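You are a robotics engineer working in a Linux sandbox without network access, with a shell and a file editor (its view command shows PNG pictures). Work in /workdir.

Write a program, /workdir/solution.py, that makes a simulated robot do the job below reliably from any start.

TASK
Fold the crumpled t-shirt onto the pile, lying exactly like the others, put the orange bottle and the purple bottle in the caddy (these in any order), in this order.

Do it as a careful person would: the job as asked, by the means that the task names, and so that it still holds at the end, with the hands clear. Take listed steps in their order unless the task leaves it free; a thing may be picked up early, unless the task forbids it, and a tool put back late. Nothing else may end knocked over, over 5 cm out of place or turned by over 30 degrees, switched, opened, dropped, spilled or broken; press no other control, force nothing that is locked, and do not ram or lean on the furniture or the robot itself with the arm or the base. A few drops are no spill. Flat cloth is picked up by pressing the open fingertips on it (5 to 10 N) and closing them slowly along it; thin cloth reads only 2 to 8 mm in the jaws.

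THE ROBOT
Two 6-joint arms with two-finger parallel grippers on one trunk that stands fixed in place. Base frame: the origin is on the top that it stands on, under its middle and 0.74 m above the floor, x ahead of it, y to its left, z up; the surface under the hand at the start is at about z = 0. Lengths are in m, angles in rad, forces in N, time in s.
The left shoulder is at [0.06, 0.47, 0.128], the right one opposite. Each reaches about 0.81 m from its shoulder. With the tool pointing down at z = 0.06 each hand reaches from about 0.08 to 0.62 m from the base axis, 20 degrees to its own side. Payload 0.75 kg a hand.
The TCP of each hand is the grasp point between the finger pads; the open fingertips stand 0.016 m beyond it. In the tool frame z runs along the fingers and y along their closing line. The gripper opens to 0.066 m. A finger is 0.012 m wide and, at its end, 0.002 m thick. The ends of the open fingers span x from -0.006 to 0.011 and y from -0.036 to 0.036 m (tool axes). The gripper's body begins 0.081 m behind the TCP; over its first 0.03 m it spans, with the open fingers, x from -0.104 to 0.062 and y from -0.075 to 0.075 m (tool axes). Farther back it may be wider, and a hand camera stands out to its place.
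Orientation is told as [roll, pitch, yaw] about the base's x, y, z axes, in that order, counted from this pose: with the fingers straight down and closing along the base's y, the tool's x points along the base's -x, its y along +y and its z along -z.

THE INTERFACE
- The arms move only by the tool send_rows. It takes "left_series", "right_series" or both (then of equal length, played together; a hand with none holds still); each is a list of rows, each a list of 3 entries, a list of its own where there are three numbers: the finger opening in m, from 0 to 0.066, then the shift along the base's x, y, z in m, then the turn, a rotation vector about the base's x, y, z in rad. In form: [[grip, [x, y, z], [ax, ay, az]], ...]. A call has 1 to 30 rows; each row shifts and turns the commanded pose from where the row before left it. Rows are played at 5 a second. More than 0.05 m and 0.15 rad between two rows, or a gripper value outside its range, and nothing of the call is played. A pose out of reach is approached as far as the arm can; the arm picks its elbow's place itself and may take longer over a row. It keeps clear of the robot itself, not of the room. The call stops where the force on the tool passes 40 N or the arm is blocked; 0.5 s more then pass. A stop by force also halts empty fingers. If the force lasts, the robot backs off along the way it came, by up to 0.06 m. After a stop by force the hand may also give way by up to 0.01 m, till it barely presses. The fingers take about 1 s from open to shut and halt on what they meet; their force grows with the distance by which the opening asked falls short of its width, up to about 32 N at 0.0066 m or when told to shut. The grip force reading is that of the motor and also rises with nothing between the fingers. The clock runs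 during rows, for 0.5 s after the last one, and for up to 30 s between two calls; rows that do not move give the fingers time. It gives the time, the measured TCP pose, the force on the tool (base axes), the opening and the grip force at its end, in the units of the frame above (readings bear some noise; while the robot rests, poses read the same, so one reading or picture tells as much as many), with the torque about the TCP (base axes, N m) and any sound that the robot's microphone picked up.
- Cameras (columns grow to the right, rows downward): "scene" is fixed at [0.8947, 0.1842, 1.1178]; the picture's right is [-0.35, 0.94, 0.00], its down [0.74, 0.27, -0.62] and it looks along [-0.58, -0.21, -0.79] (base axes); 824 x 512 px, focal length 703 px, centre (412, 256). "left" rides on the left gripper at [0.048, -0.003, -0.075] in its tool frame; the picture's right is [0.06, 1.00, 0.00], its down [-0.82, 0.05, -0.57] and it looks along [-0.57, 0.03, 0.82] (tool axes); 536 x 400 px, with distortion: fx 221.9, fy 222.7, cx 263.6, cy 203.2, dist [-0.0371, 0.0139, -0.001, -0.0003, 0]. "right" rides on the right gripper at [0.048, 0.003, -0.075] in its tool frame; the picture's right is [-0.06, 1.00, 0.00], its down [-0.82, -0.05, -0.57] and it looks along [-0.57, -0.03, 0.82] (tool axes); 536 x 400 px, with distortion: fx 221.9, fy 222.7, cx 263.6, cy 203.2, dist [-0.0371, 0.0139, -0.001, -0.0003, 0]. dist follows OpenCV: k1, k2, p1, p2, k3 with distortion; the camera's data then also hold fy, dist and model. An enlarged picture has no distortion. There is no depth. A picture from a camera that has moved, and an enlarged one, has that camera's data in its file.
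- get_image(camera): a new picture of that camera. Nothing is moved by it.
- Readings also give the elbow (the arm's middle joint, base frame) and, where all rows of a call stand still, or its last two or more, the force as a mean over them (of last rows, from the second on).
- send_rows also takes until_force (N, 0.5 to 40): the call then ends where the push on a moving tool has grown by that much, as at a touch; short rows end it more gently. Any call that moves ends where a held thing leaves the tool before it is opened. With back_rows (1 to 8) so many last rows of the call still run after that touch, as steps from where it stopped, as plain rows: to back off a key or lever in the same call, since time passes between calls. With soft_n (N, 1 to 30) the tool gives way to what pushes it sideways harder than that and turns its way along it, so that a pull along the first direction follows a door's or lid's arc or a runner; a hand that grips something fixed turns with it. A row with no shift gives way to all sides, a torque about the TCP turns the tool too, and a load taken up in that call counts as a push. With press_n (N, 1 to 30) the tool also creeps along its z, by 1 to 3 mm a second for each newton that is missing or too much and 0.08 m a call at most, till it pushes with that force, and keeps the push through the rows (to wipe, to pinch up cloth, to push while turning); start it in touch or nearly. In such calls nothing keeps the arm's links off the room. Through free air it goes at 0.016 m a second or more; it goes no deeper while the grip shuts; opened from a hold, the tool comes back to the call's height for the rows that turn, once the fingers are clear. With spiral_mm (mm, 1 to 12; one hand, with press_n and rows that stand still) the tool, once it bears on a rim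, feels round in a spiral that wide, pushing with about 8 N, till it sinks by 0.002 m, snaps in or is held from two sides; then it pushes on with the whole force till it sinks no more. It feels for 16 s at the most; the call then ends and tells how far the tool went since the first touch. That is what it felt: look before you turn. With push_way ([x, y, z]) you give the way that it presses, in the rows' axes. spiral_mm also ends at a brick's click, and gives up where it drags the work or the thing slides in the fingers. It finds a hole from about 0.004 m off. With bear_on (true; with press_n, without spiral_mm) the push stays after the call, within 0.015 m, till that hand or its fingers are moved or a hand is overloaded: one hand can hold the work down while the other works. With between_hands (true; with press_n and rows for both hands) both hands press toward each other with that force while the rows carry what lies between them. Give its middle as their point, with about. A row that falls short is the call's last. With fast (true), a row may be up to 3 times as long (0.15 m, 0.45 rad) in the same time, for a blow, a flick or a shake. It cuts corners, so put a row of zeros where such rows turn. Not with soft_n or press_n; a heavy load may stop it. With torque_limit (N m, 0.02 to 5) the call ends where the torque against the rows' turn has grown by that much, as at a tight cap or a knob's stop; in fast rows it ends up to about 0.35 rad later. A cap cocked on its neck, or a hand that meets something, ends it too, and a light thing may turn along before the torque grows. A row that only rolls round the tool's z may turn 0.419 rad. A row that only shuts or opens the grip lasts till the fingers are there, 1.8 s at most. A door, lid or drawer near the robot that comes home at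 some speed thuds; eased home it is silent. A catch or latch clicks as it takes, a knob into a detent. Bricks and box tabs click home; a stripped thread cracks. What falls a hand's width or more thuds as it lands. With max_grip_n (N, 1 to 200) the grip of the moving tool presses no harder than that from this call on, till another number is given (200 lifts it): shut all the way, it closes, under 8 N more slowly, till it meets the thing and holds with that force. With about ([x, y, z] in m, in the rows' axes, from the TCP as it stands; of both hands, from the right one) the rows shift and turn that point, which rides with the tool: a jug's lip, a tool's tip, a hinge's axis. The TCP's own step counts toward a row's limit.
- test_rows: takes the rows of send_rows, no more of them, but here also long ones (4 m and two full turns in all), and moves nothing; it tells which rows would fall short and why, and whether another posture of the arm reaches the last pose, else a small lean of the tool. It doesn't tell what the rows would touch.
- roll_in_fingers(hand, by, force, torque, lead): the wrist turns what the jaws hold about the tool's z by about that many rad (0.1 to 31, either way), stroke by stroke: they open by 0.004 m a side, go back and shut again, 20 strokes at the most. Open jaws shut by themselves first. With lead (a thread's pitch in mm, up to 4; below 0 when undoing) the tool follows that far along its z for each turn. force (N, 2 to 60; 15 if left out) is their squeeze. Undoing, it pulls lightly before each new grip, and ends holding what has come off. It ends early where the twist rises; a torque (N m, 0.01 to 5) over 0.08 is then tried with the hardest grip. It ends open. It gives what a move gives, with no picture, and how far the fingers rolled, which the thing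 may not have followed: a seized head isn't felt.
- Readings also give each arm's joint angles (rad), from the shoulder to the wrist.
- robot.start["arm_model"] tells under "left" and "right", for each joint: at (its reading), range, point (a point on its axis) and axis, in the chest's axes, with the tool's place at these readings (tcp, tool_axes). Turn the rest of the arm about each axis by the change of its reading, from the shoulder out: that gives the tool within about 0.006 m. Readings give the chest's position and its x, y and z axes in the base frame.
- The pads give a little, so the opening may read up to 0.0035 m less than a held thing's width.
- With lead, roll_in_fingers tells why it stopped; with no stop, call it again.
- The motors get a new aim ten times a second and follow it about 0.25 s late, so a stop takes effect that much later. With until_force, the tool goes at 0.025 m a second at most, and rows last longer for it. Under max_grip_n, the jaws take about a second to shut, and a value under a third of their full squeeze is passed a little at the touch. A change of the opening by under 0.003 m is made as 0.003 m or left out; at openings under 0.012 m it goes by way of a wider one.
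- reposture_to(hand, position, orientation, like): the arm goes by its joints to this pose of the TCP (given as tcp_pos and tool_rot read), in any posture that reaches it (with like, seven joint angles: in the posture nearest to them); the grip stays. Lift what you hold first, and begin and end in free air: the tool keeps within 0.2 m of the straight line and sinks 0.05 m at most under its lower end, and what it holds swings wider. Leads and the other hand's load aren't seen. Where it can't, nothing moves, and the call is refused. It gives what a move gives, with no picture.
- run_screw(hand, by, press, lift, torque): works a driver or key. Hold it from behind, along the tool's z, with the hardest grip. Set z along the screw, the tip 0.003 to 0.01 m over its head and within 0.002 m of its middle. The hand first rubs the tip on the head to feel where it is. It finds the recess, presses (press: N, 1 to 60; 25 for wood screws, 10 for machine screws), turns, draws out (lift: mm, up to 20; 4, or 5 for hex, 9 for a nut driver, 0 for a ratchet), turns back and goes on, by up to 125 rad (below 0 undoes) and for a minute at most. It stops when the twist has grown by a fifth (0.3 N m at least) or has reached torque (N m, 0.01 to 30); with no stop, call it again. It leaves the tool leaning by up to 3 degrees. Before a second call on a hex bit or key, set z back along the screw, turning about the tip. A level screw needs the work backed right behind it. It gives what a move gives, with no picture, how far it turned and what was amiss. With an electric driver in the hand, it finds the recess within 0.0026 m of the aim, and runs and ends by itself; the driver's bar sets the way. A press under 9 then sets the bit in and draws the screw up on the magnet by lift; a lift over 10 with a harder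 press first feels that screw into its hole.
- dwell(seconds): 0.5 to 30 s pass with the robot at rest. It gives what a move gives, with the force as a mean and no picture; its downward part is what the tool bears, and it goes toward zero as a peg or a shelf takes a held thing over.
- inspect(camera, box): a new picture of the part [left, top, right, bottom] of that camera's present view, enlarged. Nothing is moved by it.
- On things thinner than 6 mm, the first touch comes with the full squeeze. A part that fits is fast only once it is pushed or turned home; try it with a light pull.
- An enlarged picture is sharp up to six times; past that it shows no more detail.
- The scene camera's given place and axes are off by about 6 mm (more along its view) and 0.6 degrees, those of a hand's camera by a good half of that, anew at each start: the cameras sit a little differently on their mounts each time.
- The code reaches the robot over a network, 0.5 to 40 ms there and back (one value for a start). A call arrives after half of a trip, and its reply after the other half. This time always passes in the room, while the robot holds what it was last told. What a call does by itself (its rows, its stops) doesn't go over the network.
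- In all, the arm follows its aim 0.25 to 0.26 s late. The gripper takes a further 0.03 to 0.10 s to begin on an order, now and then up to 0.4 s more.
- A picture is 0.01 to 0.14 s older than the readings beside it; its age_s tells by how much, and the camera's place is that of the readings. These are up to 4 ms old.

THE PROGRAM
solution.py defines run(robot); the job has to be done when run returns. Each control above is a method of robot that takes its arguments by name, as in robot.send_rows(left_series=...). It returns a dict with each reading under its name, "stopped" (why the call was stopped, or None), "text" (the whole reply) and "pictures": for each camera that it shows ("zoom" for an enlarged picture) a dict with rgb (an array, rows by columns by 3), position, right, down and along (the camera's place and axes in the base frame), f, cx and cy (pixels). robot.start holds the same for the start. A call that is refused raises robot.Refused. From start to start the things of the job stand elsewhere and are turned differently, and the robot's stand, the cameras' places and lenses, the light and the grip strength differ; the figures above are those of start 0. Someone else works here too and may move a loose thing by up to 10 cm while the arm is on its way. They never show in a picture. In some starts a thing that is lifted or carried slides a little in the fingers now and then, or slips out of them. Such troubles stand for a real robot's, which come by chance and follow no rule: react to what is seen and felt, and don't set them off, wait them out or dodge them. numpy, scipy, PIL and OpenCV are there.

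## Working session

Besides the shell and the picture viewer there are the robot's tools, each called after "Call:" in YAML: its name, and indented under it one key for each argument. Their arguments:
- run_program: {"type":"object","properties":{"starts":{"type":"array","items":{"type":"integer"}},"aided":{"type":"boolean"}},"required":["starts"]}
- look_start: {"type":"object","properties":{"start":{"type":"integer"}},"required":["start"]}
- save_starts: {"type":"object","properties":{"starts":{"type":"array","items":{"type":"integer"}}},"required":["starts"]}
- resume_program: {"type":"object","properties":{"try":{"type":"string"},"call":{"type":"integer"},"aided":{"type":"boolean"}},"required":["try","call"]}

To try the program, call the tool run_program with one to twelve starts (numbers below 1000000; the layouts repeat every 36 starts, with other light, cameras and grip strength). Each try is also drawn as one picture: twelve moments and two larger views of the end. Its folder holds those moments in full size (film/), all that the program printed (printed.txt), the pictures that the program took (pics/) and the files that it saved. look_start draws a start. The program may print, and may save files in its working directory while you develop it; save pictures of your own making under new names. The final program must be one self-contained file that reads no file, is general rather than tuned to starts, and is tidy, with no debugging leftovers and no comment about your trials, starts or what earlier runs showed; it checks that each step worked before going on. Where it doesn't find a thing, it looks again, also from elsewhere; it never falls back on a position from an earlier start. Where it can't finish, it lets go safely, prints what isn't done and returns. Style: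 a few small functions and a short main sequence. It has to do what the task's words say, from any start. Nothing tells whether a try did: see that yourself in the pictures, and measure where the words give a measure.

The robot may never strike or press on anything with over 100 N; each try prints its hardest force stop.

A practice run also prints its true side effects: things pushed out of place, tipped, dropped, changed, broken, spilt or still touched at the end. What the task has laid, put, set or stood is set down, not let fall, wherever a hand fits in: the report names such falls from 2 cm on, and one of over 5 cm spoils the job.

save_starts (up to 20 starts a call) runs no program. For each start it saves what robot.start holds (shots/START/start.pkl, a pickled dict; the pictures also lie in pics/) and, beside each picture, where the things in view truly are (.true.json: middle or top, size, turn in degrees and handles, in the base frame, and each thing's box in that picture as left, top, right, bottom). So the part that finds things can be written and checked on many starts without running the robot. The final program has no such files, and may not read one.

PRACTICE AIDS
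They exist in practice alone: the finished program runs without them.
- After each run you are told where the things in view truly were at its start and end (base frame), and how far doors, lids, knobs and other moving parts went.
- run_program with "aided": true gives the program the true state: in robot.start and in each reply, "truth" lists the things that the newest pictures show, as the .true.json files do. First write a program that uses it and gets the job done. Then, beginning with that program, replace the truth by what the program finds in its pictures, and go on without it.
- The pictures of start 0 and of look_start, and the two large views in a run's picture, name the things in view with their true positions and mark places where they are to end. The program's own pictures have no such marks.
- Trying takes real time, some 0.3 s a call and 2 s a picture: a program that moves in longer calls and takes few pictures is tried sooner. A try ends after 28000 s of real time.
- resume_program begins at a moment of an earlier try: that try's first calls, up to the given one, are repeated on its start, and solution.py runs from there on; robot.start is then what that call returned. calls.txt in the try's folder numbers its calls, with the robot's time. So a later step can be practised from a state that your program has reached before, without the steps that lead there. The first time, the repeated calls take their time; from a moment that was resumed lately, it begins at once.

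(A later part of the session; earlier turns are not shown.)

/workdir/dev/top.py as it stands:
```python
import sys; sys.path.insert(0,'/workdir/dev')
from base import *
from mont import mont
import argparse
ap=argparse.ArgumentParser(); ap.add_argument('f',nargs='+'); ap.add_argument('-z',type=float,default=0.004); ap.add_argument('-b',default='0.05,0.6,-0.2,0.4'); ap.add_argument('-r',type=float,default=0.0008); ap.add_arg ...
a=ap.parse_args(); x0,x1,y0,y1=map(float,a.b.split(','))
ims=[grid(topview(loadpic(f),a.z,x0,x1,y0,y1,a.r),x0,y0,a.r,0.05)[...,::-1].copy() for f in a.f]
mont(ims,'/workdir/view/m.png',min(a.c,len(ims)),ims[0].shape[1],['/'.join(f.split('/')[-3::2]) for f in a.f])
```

View /workdir/view/m.png

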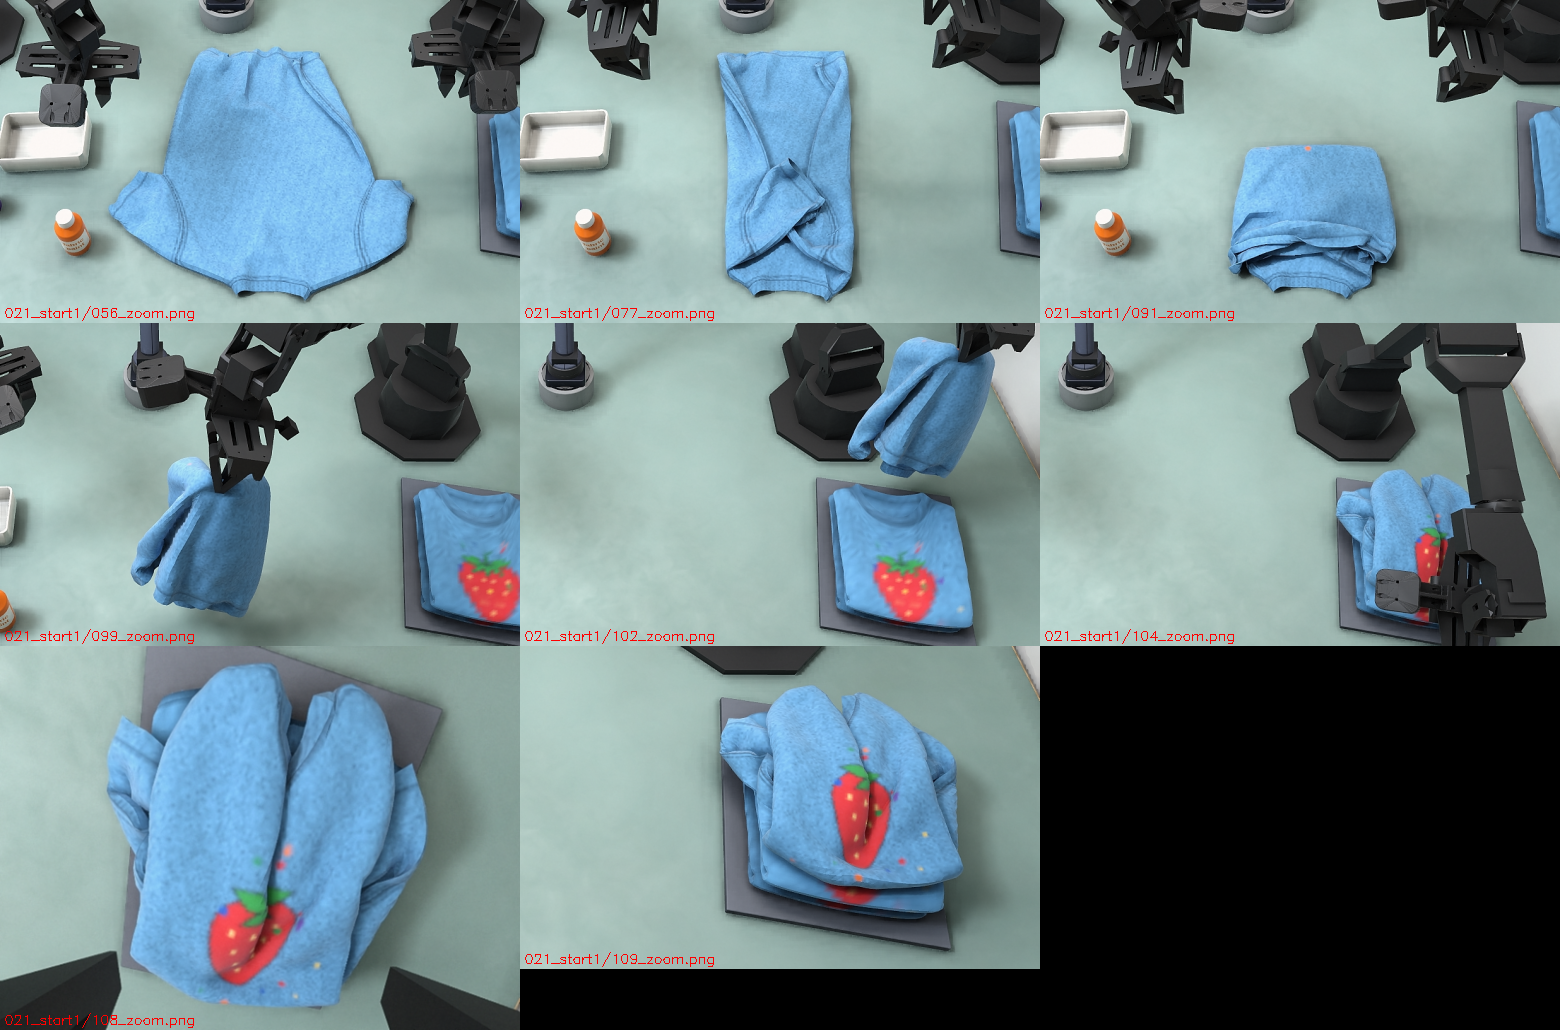

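```bash
cd /workdir; python3 - <<'E'
import cv2,numpy as np
R='runs/021_start1/pics/'
a=[cv2.imread(R+f) for f in ('056_zoom.png','077_zoom.png','091_zoom.png')]
print(a[0].shape)
H,W=a[0].shape[:2]
c=[a[0][int(.1*H):int(.95*H),int(.27*W):int(.77*W)],a[1][int(.1*H):int(.95*H),int(.3*W):int(.72*W)],a[2][int(.1*H):int(.95*H),int(.3*W):int(.74*W)]]
cv2.imwrite('view/m.png',cv2.resize(np.hstack(c),None,fx=1.4,fy=1.4,interpolation=cv2.INTER_CUBIC))
E
```

```text
(512, 824, 3)
```

View /workdir/view/m.png

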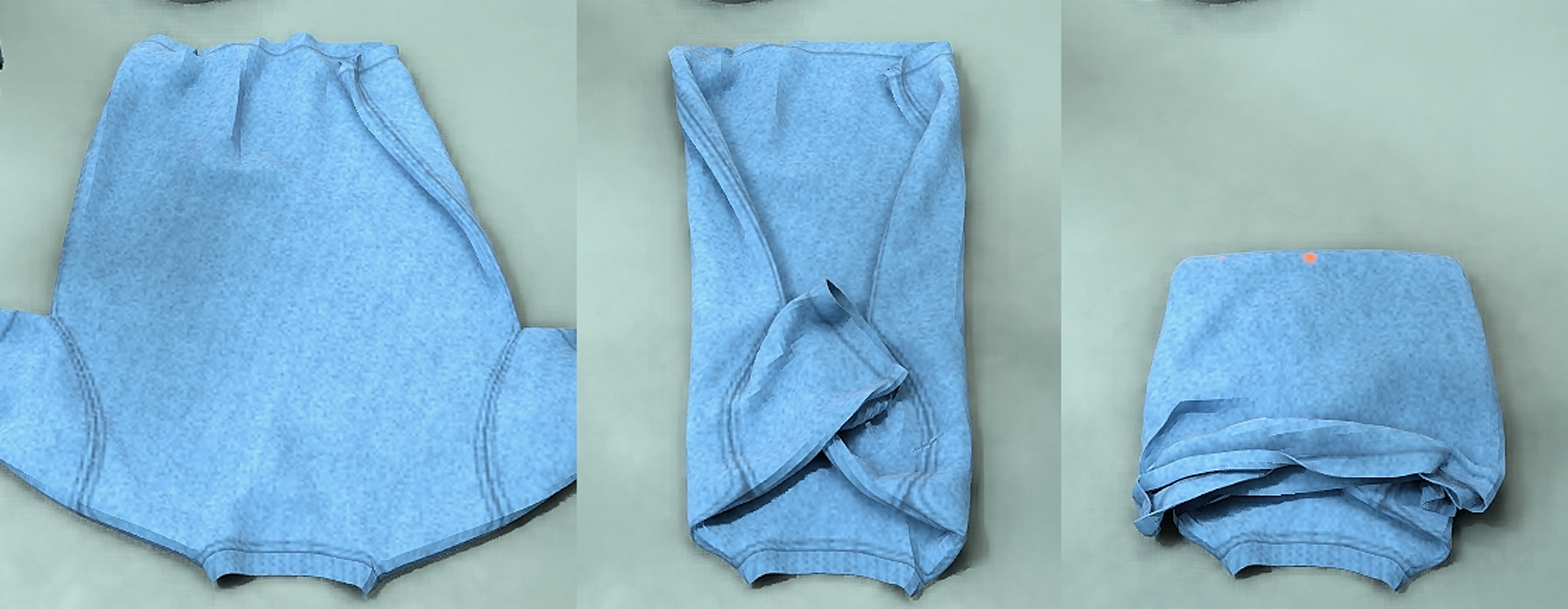

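```bash
cd /workdir; ls; ls src dev; cat src/a_arms.py; cat mk2.sh; cat show.sh; nproc; free -g
```

```text
__pycache__
dev
last.sh
ltop.sh
mk.sh
mk2.sh
pics
runs
shots
show.sh
solution.py
src
start0
tools_starts.py
view
dev:
ba.py
base.py
cal.py
caltest.py
camerr.py
colstat.py
devlayer.py
e1.py
e10.py
e11.py
e12.py
e13.py
e14.py
e15.py
e16.py
e2.py
e3.py
e4.py
e5.py
e6.py
e7.py
e8.py
e9.py
hi.py
mont.py
p2.py
p3.py
t1.py
t2.py
top.py
vis.py

src:
a_arms.py
b_vision.py
"""Fold the crumpled t-shirt onto the pile, then stand the two bottles in the caddy.

All places are in the base frame, in metres; angles given to tool() are in degrees.
"""
import cv2
import numpy as np
from scipy.ndimage import binary_fill_holes
from scipy.optimize import least_squares
from scipy.spatial.transform import Rotation

SIDE = {"left": 1, "right": -1}
SHOULDER = {hand: np.array([0.06, 0.47 * side, 0.128]) for hand, side in SIDE.items()}
UPPER_ARM, FOREARM, WRIST, TIP = 0.3058, 0.3, 0.2, 0.016
OPEN = 0.066
DOWN = np.diag([-1.0, 1.0, -1.0])
UP = np.array([0.0, 0.0, 1.0])


class Failed(Exception):
    """A step did not work and could not be put right."""


# ---------------------------------------------------------------- geometry

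def vec(*values):
    return np.array(values, float)


def unit(v):
    return np.asarray(v, float) / np.linalg.norm(v)


def at(point, z):
    return vec(point[0], point[1], z)


def bearing(v):
    return np.degrees(np.arctan2(v[1], v[0]))


def direction(degrees):
    return vec(np.cos(np.radians(degrees)), np.sin(np.radians(degrees)))


def turn(rotation_vector):
    return Rotation.from_rotvec(rotation_vector).as_matrix()


def turn_between(first, second):
    return Rotation.from_matrix(second @ first.T).as_rotvec()


def tilt(lean, toward):
    return turn(np.radians(lean) * at(direction(toward - 90), 0))


def tool(heading=0.0, lean=0.0, toward=None):
    """Fingers down, closing across `heading`, then leaning to point `toward` a bearing."""
    return tilt(lean, heading if toward is None else toward) @ turn(np.radians(heading) * UP) @ DOWN


def forearm(hand, tcp, axes):
    """Wrist centre, forearm direction and the reach that is left over."""
    wrist = tcp - WRIST * axes[:, 2]
    span = wrist - SHOULDER[hand]
    length, radius = np.linalg.norm(span), np.hypot(*span[:2])
    bend = (FOREARM ** 2 + length ** 2 - UPPER_ARM ** 2) / (2 * FOREARM * length)
    slope = np.arctan2(span[2], radius) - np.arccos(np.clip(bend, -1, 1))
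    return wrist, at(span[:2] / radius * np.cos(slope), np.sin(slope)), UPPER_ARM + FOREARM - length


def reachable(hand, tip, axes):
    """`axes`, leaning away from the shoulder just as far as the arm needs to get to `tip`."""
    for lean in np.arange(0, 85, 0.5):
        leaning = tilt(lean, bearing(tip - SHOULDER[hand])) @ axes
        _, along, spare = forearm(hand, tip - TIP * leaning[:, 2], leaning)
        if spare > 0.02 and along @ leaning[:, 2] > np.cos(2.05):
            break
    return leaning


def deflect(hand, tcp, axes, offsets):
    """Where the tool is when the six joints stand `offsets` off their readings."""
    wrist, along, _ = forearm(hand, tcp, axes)
    across = unit(np.cross(UP, wrist - SHOULDER[hand]))
    joints = [(SHOULDER[hand], UP), (SHOULDER[hand], across), (wrist - FOREARM * along, across),
              (wrist, along), (wrist, unit(np.cross(along, axes[:, 2]))), (wrist, axes[:, 2])]
    rotation, shift = np.eye(3), np.zeros(3)
    for (point, axis), offset in zip(joints, offsets):
        step = turn(axis * offset)
        shift = shift + rotation @ (point - step @ point)
        rotation = rotation @ step
    return rotation @ tcp + shift, rotation @ axes


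# ---------------------------------------------------------------- the arms

class Arms:
    """Moves the fingertips to absolute poses, allowing for the calibrated joint offsets."""

    def __init__(self, robot):
        self.robot = robot
        self.reply = robot.start
        self.errors = {hand: np.zeros(12) for hand in SIDE}
        self.lens = {}
        self.sent = {hand: self.reading(hand) for hand in SIDE}
        self.grip = {hand: OPEN for hand in SIDE}
        self.goal = {hand: self.fingertips(hand, *self.sent[hand]) for hand in SIDE}

    def reading(self, hand):
        axes = Rotation.from_euler("xyz", self.reply[hand + "_tool_rot"]).as_matrix() @ DOWN
        return np.array(self.reply[hand + "_tcp_pos"]), axes

    def fingertips(self, hand, tcp, axes):
        tcp, axes = deflect(hand, tcp, axes, self.errors[hand][:6])
        return tcp + TIP * axes[:, 2], axes

    def tip(self, hand):
        return self.fingertips(hand, *self.reading(hand))[0]

    def lag(self, hand):
        """How far the fingertips are from where they were sent."""
        return self.tip(hand) - self.goal[hand][0]

    def width(self, hand):
        return self.reply[hand + "_gripper_width"]

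    def leg(self, stop, step):
        """Rows from the commanded poses to `stop`, which maps hands to (tip, axes, grip); None keeps."""
        legs = {}
        for hand in SIDE:
            tip, axes, grip = (*stop.get(hand, ()), None, None, None)[:3]
            start = self.fingertips(hand, *self.sent[hand])
            end = start
            if tip is not None or axes is not None:
                self.goal[hand] = tuple(old if new is None else new for old, new in zip(self.goal[hand], (tip, axes)))
                end = self.goal[hand][0], reachable(hand, *self.goal[hand])
            legs[hand] = (*start, end[0] - start[0], turn_between(start[1], end[1]),
                          self.grip[hand], self.grip[hand] if grip is None else grip)
        count = max(max(np.linalg.norm(leg[2]) / step, np.linalg.norm(leg[3]) / 0.13) for leg in legs.values())
        count = max(int(np.ceil(count - 1e-6)), 1)
        rows = {hand: [] for hand in SIDE}
        for hand, (tip, axes, shift, rotation, grip, self.grip[hand]) in legs.items():
            for part in np.arange(1, count + 1) / count:
                pose = self.sent[hand]
                if shift.any():
                    now = turn(rotation * part) @ axes
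                    pose = self.motor_pose(hand, tip + shift * part - TIP * now[:, 2], now)
                rows[hand].append([float(np.clip(grip + (self.grip[hand] - grip) * part, 0, OPEN)),
                                   (pose[0] - self.sent[hand][0]).tolist(),
                                   turn_between(self.sent[hand][1], pose[1]).tolist()])
                self.sent[hand] = pose
        return rows

    def motor_pose(self, hand, tcp, axes):
        """The pose to command so that the tool truly gets to (tcp, axes)."""
        pose = tcp, axes
        for _ in range(4):
            true = deflect(hand, *pose, self.errors[hand][:6])
            pose = pose[0] + tcp - true[0], turn(turn_between(true[1], axes)) @ pose[1]
        return pose

    def move(self, *stops, step=0.045, **options):
        """Goes through the stops in turn; tells whether all of the way was made."""
        hands = [hand for hand in SIDE if any(hand in stop for stop in stops)]
        legs = [self.leg(stop, step) for stop in stops]
        rows = {hand: [row for leg in legs for row in leg[hand]] for hand in hands}
        for first in range(0, len(rows[hands[0]]), 30):
            self.reply = self.robot.send_rows(**{hand + "_series": rows[hand][first:first + 30] for hand in hands},
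                                              **options)
            if self.reply["stopped"] or any("out of reach" in key for key in self.reply):
                for hand in hands:
                    self.sent[hand] = self.reading(hand)
                return False
        return True
#!/bin/bash
cd /workdir; cat src/*.py dev/devlayer.py "$@" > solution.py; python3 -m py_compile solution.py && date
#!/bin/bash
# show.sh n [cols] : log and rectified last n zooms of the last run
cd /workdir; date; R=$(ls -d runs/* | tail -1); grep '^\[' $R/printed.txt | cut -c1-260; python3 dev/top.py $(ls $R/pics/*zoom.png | tail -$1) -c ${2:-3} -r 0.0011 ${3}
2
               total        used        free      shared  buff/cache   available
Mem:               3           0           3           0           0           3
Swap:              0           0           0
```

```bash
cd /workdir; cat src/b_vision.py; cat dev/devlayer.py; cat dev/e16.py
```

```text
# ---------------------------------------------------------------- cameras

CELL = 0.002
GRID = np.stack(np.meshgrid(np.arange(-0.06, 0.66, CELL), np.arange(-0.66, 0.74, CELL), indexing="ij"), -1)
ERROR_SPREAD = np.repeat([0.02, 0.05, 0.006, 0.003], 3)


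def camera_axes(camera):
    return np.stack([camera["right"], camera["down"], camera["along"]], 1)


def lens_matrix(camera):
    return np.array([[camera["f"], 0, camera["cx"]], [0, camera["fy"], camera["cy"]], [0, 0, 1]])


def snap(arms, hand):
    """A picture from a hand's camera, with the pose that the motors report."""
    camera = arms.robot.get_image(camera=hand)["pictures"][hand]
    return dict(camera, hand=hand, pose=arms.reading(hand))


def true_pose(camera, errors):
    """Place and axes of a hand's camera, given the joint offsets and the errors of its mount."""
    tcp, axes = camera["pose"]
    true_tcp, true_axes = deflect(camera["hand"], tcp, axes, errors[:6])
    return (true_tcp + true_axes @ (axes.T @ (camera["position"] - tcp) + errors[9:]),
            true_axes @ turn(errors[6:9]) @ axes.T @ camera_axes(camera))


def sight_lines(camera, pixels):
    """Unit rays through pixels, in the camera's axes."""
    pixels = np.asarray(pixels, float).reshape(-1, 1, 2)
    flat = cv2.undistortPoints(pixels, lens_matrix(camera), np.asarray(camera["dist"], float))[:, 0]
    rays = np.c_[flat, np.ones(len(flat))]
    return rays / np.linalg.norm(rays, axis=1, keepdims=True)


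def morph(mask, operation, size):
    kernel = cv2.getStructuringElement(cv2.MORPH_ELLIPSE, (size, size))
    return cv2.morphologyEx(mask.astype(np.uint8), operation, kernel) > 0


def clear_of_fingers(cameras):
    """The pixels of a hand's camera that its open fingers leave free: the fingers are dark in every view."""
    brightest = np.sort([camera["rgb"].max(2) for camera in cameras], 0)[-2]
    return ~morph(brightest < 0.5 * np.median(brightest[:100]), cv2.MORPH_DILATE, 11)


def matched_rays(cameras, free):
    """Features seen in two of the pictures: rows of (first picture, second picture, ray, ray)."""
    sift, features = cv2.SIFT_create(contrastThreshold=0.015, enable_precise_upscale=True), []
    for camera in cameras:
        grey = cv2.cvtColor(camera["rgb"], cv2.COLOR_RGB2GRAY)
        points, descriptors = sift.detectAndCompute(grey, free[camera["hand"]].astype(np.uint8))
        features.append((sight_lines(camera, [point.pt for point in points]), descriptors))
    return np.array([(i, j, *features[i][0][best.queryIdx], *features[j][0][best.trainIdx])
                     for i in range(len(cameras)) for j in range(i)
                     for best, second in cv2.BFMatcher().knnMatch(features[i][1], features[j][1], 2)
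                     if best.distance < 0.75 * second.distance])


def calibrate(cameras, free):
    """The joint offsets and camera mounts under which the sight lines of matched features meet."""
    matches = matched_rays(cameras, free)
    first, second = matches[:, :2].astype(int).T
    spread = np.tile(ERROR_SPREAD, 2)

    def misses(errors):
        errors = dict(zip(SIDE, errors.reshape(2, -1)))
        places, axes = map(np.array, zip(*[true_pose(camera, errors[camera["hand"]]) for camera in cameras]))
        a = np.einsum("nij,nj->ni", axes[first], matches[:, 2:5])
        b = np.einsum("nij,nj->ni", axes[second], matches[:, 5:])
        across_a, across_b = (np.cross(places[second] - places[first], ray) for ray in (a, b))
        return cameras[0]["f"] * (across_a * b).sum(1) / np.sqrt((across_a ** 2 + across_b ** 2).sum(1))

    errors = np.zeros(24)
    for pixels in (12, 8, 5, 3, 2, 1.5, 1, 1, 1, 1):
        weights = 1 / (1 + (misses(errors) / pixels) ** 2) / pixels
        errors = least_squares(lambda x: np.r_[weights * misses(x), 1.5 * x / spread], errors,
                               x_scale=spread, max_nfev=3).x
    return dict(zip(SIDE, errors.reshape(2, -1)))


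def chroma(rgb):
    """Red and blue against green, as logarithms: light and shade hardly change them."""
    logs = np.log(rgb.astype(np.float32) + 8)
    return logs[..., ::2] - logs[..., 1:2]


def from_above(arms, camera, z):
    """The picture redrawn on GRID for things at height z, and how steeply each cell is seen (0: not at all)."""
    place, axes = true_pose(camera, arms.errors[camera["hand"]])
    size = GRID.shape[1::-1]
    to_cell = np.array([[0, CELL, GRID[0, 0, 0] - place[0]], [CELL, 0, GRID[0, 0, 1] - place[1]], [0, 0, z - place[2]]])
    maps = cv2.initUndistortRectifyMap(lens_matrix(camera), np.asarray(camera["dist"], float),
                                       np.linalg.inv(axes.T @ to_cell), np.eye(3), size, cv2.CV_32FC1)
    rays = np.dstack([GRID - place[:2], np.full(GRID.shape[:2], z - place[2])])
    rays /= np.linalg.norm(rays, axis=2, keepdims=True)
    free = cv2.remap(arms.lens[camera["hand"]]["free"].astype(np.uint8), *maps, cv2.INTER_NEAREST)
    rgb = cv2.remap(camera["rgb"], *maps, cv2.INTER_LINEAR, borderMode=cv2.BORDER_REPLICATE)
    return rgb, free * (rays @ axes[:, 2] > 0.45) * -rays[..., 2]


def table_tint(arms, cameras):
    """The commonest colour of the work area, which is the table's, as this camera shows it."""
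    area = (GRID[..., 0] < 0.45) & (abs(GRID[..., 1]) < 0.5)
    views = [from_above(arms, camera, 0) for camera in cameras]
    colours = np.vstack([chroma(rgb[(steep > 0.6) & area & (rgb.max(2) > 80)]) for rgb, steep in views])
    tint = np.median(colours, 0)
    for radius in (0.15, 0.08):
        tint = np.median(colours[np.linalg.norm(colours - tint, axis=1) < radius], 0)
    return tint


class Map:
    """The table from above: each cell's colour against the table's, from the picture that sees it best."""

    def __init__(self, arms, cameras, z=0.005):
        views = [from_above(arms, camera, z) for camera in cameras]
        steep = np.array([steep for _, steep in views])
        self.seen = steep.max(0) > 0
        best = steep.argmax(0)
        self.rgb = np.take_along_axis(np.array([rgb for rgb, _ in views]), best[None, ..., None], 0)[0]
        self.rgb[~self.seen] = 0
        tints = np.array([arms.lens[camera["hand"]]["tint"] for camera in cameras])
        self.red, self.blue = np.moveaxis(chroma(self.rgb) - tints[best], 2, 0)
        self.bright = self.rgb.max(2)

    def table(self):
        return (np.hypot(self.red, self.blue) < 0.08) & (self.bright > 60)

    def cloth(self):
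        return (self.blue - self.red > 0.3) & (self.red < 0) & self.seen

    def print_on_cloth(self):
        return (self.red > 0.6) & (self.blue > -0.35) & (self.blue < self.red - 0.4)


def blobs(mask, least=0.0):
    """The connected parts of a mask with more than `least` square metres, largest first."""
    count, labels, stats, _ = cv2.connectedComponentsWithStats(mask.astype(np.uint8))
    areas = stats[:, cv2.CC_STAT_AREA] * CELL ** 2
    return [labels == k for k in sorted(range(1, count), key=lambda k: -areas[k]) if areas[k] > least]


def outline(mask):
    contours, _ = cv2.findContours(mask.astype(np.uint8), cv2.RETR_EXTERNAL, cv2.CHAIN_APPROX_NONE)
    cells = max(contours, key=len)[:, 0]
    return GRID[cells[:, 1], cells[:, 0]]


def garments(view):
    """Masks of the blue shirts in a map, their prints included."""
    cloth = morph(view.cloth(), cv2.MORPH_OPEN, 3)
    cloth |= view.print_on_cloth() & morph(cloth, cv2.MORPH_DILATE, 31)
    return [binary_fill_holes(blob) for blob in blobs(morph(cloth, cv2.MORPH_CLOSE, 5), 0.008)]
import os, pickle, time
np.set_printoptions(precision=3, suppress=True, linewidth=170)
class Spy:
    """dev: logs every call and dumps the state for resuming"""
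    def __init__(s,robot,n=0): s.r=robot; s.start=robot.start; s.Refused=robot.Refused; s.n=n; s.t0=time.time(); s.arms=None; s.truth=robot.start.get('truth'); s.tag=''; s.mem={}
    def __getattr__(s,name):
        def call(**kw):
            r=getattr(s.r,name)(**kw); s.n+=1
            if 'truth' in r: s.truth=r['truth']
            a=s.arms
            if a and name in('send_rows','dwell'):
                a.reply=r; import sys; f=sys._getframe(2); o=f"[{s.n}] {f.f_back.f_code.co_name}.{f.f_code.co_name} t={r['time_s']} w={time.time()-s.t0:.0f}"
                for h in SIDE:
                    if h+'_series' in kw or name=='dwell': o+=f" | {h[0]} {np.round(a.tip(h)*1000).astype(int)} e{np.round(a.lag(h)*1000).astype(int)} F{np.round(r[h+'_ft_force']).astype(int)} g{r[h+'_gripper_width']}"
                ex={k:v for k,v in r.items() if not(k.startswith(('left_','right_','chest')) or 'joints allow' in k or k in('text','pictures','truth','time_s')) and v is not None}
                print(o,ex or '',flush=True)
            s.dump(); return r
        return call
    def dump(s):
        if s.arms:
            os.makedirs('st',exist_ok=True); d={k:v for k,v in s.arms.__dict__.items() if k!='robot'}; d['reply']={k:v for k,v in d['reply'].items() if k!='pictures'}
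            pickle.dump((d,s.mem),open(f'st/{s.n}.pkl','wb'))
    def thing(s,name='painting t-shirt'): return next((t for t in s.truth or () if t['name']==name),None)
    def shot(s,box=(230,200,600,500)):
        s.inspect(camera='scene',box=list(box)); t=s.thing()
        if t: print('   truth own',t['own_corners'],'neck',t['neck'],'top',t['top_z'],'corners',t['corners'],flush=True)
def begin(robot,run=None,n=0):
    spy=Spy(robot,n); a=Arms(spy); spy.arms=a
    if run:
        d=pickle.load(open(f'/workdir/runs/{run}/st/{n}.pkl','rb'))
        if isinstance(d,dict):
            a.errors=d['mem']['cal']; a.reply=d['last']; a.sent={h:tuple(d['cmd'][h][:2]) for h in SIDE}; a.grip={h:d['cmd'][h][2] for h in SIDE}; a.goal={h:a.fingertips(h,*a.sent[h]) for h in SIDE}
        else: a.__dict__.update(d[0]); spy.mem=d[1]
    return spy,a
def save(path,rgb): cv2.imwrite(path,np.ascontiguousarray(rgb[...,::-1]) if rgb.ndim==3 else rgb)
def grid(im,x0,y0,res,step=0.1):
    im=im.copy(); H,W=im.shape[:2]
    for x in np.arange(np.ceil(x0/step-1e-6)*step,x0+H*res,step):
        r=int(round((x-x0)/res)); im[min(r,H-1),::4]=(255,255,0); cv2.putText(im,f'{x:.2f}',(0,r-2),0,0.4,(255,255,0),1)
    for y in np.arange(np.ceil(y0/step-1e-6)*step,y0+W*res,step):
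        c=int(round((y-y0)/res)); im[::4,min(c,W-1)]=(255,255,0); cv2.putText(im,f'{y:.2f}',(c+2,10),0,0.4,(255,255,0),1)
    return im
def dbg(name,rgb,masks=(),pts=(),box=(0.02,0.62,-0.26,0.38),k=2):
    x0,y0=GRID[0,0]; i0,i1=[int(round((x-x0)/CELL)) for x in box[:2]]; j0,j1=[int(round((y-y0)/CELL)) for y in box[2:]]
    im=cv2.resize(np.ascontiguousarray(rgb[i0:i1,j0:j1]).astype(np.uint8),None,fx=k,fy=k,interpolation=cv2.INTER_CUBIC)
    px=lambda p:(int(round((p[1]-box[2])/CELL*k+(k-1)/2)),int(round((p[0]-box[0])/CELL*k+(k-1)/2)))
    im=grid(im,box[0],box[2],CELL/k,0.05 if k>1 else 0.1)
    for m in masks:
        if m.any():
            for p in outline(m)[::2]: cv2.circle(im,px(p),0,(255,0,255))
    for p in pts: cv2.circle(im,px(p),3,(255,0,0),-1)
    if name: save(name,im)
    return im
def pinch(arms,T,w=0.035,via=0.12):
    arms.move({h:(at(p,via),R,w) for h,(p,R) in T.items()},{h:(p+0.04*UP,) for h,(p,R) in T.items()},{h:(p+0.014*UP,) for h,(p,R) in T.items()})
    arms.move({h:(p-at(arms.lag(h),0),) for h,(p,R) in T.items()},step=0.008)
    keep={h:() for h in T}
    arms.move(keep,keep,keep,{h:(None,None,0.) for h in T},press_n=7)
def fold(arms,F,sweep=0.035,w=0.02,rise=0.9,n=6):
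    """F: hand->(end, axes at end)"""
    P0={h:arms.tip(h) for h in F}; R0={h:arms.goal[h][1] for h in F}; stops=[]
    for a in np.linspace(0,np.pi,n+1)[1:]:
        stops.append({h:(P0[h]+(p+0.012*UP-P0[h])*(1-np.cos(a))/2+UP*rise*np.sin(a)*np.linalg.norm((p-P0[h])[:2])/2,turn(turn_between(R0[h],R)*a/np.pi)@R0[h]) for h,(p,R) in F.items()})
    arms.move(*stops,step=0.025)
    end={h:F[h][0]-arms.lag(h) for h in F}; d={h:unit(at(F[h][0]-P0[h],0)) for h in F}
    arms.move({h:(end[h],) for h in F},{h:(None,None,w) for h in F})
    arms.move({h:(end[h]+d[h]*sweep,) for h in F},step=0.012)
    arms.move({h:(end[h]+d[h]*sweep+0.08*UP,) for h in F})
def look(spy,arms,yc=0.07,x=0.32,half=0.19,z=0.005):
    arms.move({h:(vec(x,yc+s*half,0.29),tool(-90*s,13),OPEN) for h,s in SIDE.items()},{'left':()})
    cams=[snap(arms,h) for h in SIDE]
    if not arms.lens:
        for c in cams:
            arms.lens[c['hand']]=dict(free=~morph(morph(c['rgb'].max(2)<65,cv2.MORPH_OPEN,5)&(np.arange(400)>135)[:,None],cv2.MORPH_DILATE,11),tint={'left':vec(-0.135,-0.034),'right':vec(-0.164,-0.04)}[c['hand']])
    v=Map(arms,cams,z); m=min(garments(v),key=lambda m:abs(GRID[m][:,1].mean()-yc)); dbg(f'top{spy.n:03d}.png',v.rgb,[m]); return m
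def transfer(spy,arms,m,w=0.06,bite=0.012,Lh=0.215):
    o=outline(m); yc=(np.percentile(o[:,1],5)+np.percentile(o[:,1],95))/2; mid=o[abs(o[:,1]-yc)<0.03]; x0=np.percentile(mid[:,0],20)
    print('[ package',x0,o[:,0].max(),yc,np.percentile(o[:,1],[5,95]))
    arms.move({'right':(vec(0.25,-0.2,0.2),tool(30))})
    pinch(arms,{'left':(vec(x0+bite,yc,0.008),tool(-90))},w=w)
    c=vec(0.35,0.497,0.05); a=-10; u=at(direction(a),0); end=c+u*0.105
    arms.move({'left':(vec(x0+0.03,yc,0.08),)},{'left':(vec(x0+0.1,yc,0.2),)},{'left':(vec(x0+0.12,yc+0.02,0.31),)},step=0.03); spy.shot((300,150,670,450))
    arms.move({'left':(end-u*(Lh+0.01)+UP*(Lh+0.04),tool(-90+a))},*[{'left':()}]*3,step=0.03); spy.shot((500,150,820,450))
    arms.move(*[{'left':(end-u*Lh*s+UP*(Lh*z+0.004),tool(-90+a,l,a+180))} for s,z,l in((0.97,0.93,0),(0.7,0.68,5),(0.4,0.42,12),(0.15,0.2,20),(0,0.04,25))],step=0.025); spy.shot((500,150,820,450))
    p=arms.goal['left'][0]
    arms.move({'left':(None,None,0.04)},{'left':(p+u*0.03+0.02*UP,)},{'left':(p+u*0.04+0.08*UP,)},step=0.02)
    arms.move({'left':(vec(0.32,0.49,0.3),tool(0),OPEN)}); spy.inspect(camera='left',box=[150,0,390,200]); spy.shot((600,260,800,470))
def halve(spy,arms,m):
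    o=outline(m); T={}; F={}; tip=o[:,0].max()
    for h,s in SIDE.items():
        d=unit([-1,s]); c=o[(o@d).argmax()]; p=at(c-0.012*d,0.007); T[h]=(p,tool(45*s,8,-90*s)); F[h]=(vec(tip-0.07-0.025,p[1],0.03),T[h][1])
    print('[ corners',T['left'][0],T['right'][0],tip)
    pinch(arms,T,w=0.04); fold(arms,F,n=8,sweep=0.04)
def run(robot):
    spy,arms=begin(robot,'016_start1',36); yc=0.078
    fold(arms,{h:(vec(0.122,yc+s*0.068,0.012),tool(0,24,-90*s)) for h,s in SIDE.items()},sweep=0.022,rise=0.8,n=4)
    arms.move({h:(vec(0.3,yc+s*0.25,0.15),tool(0)) for h,s in SIDE.items()}); spy.shot()
    pinch(arms,{'left':(vec(0.41,0.262,0.004),tool(0)),'right':(vec(0.392,-0.147,0.003),tool(0))},w=0.032)
    fold(arms,{'left':(vec(0.405,0.082,0.015),tool(0))})
    arms.move({'left':(vec(0.3,0.3,0.15),)})
    fold(arms,{'right':(vec(0.388,0.084,0.02),tool(0))})
    m=look(spy,arms,half=0.17); spy.shot()
    halve(spy,arms,m)
    m=look(spy,arms,x=0.36,half=0.15,z=0.012); spy.shot()
    transfer(spy,arms,m)
```

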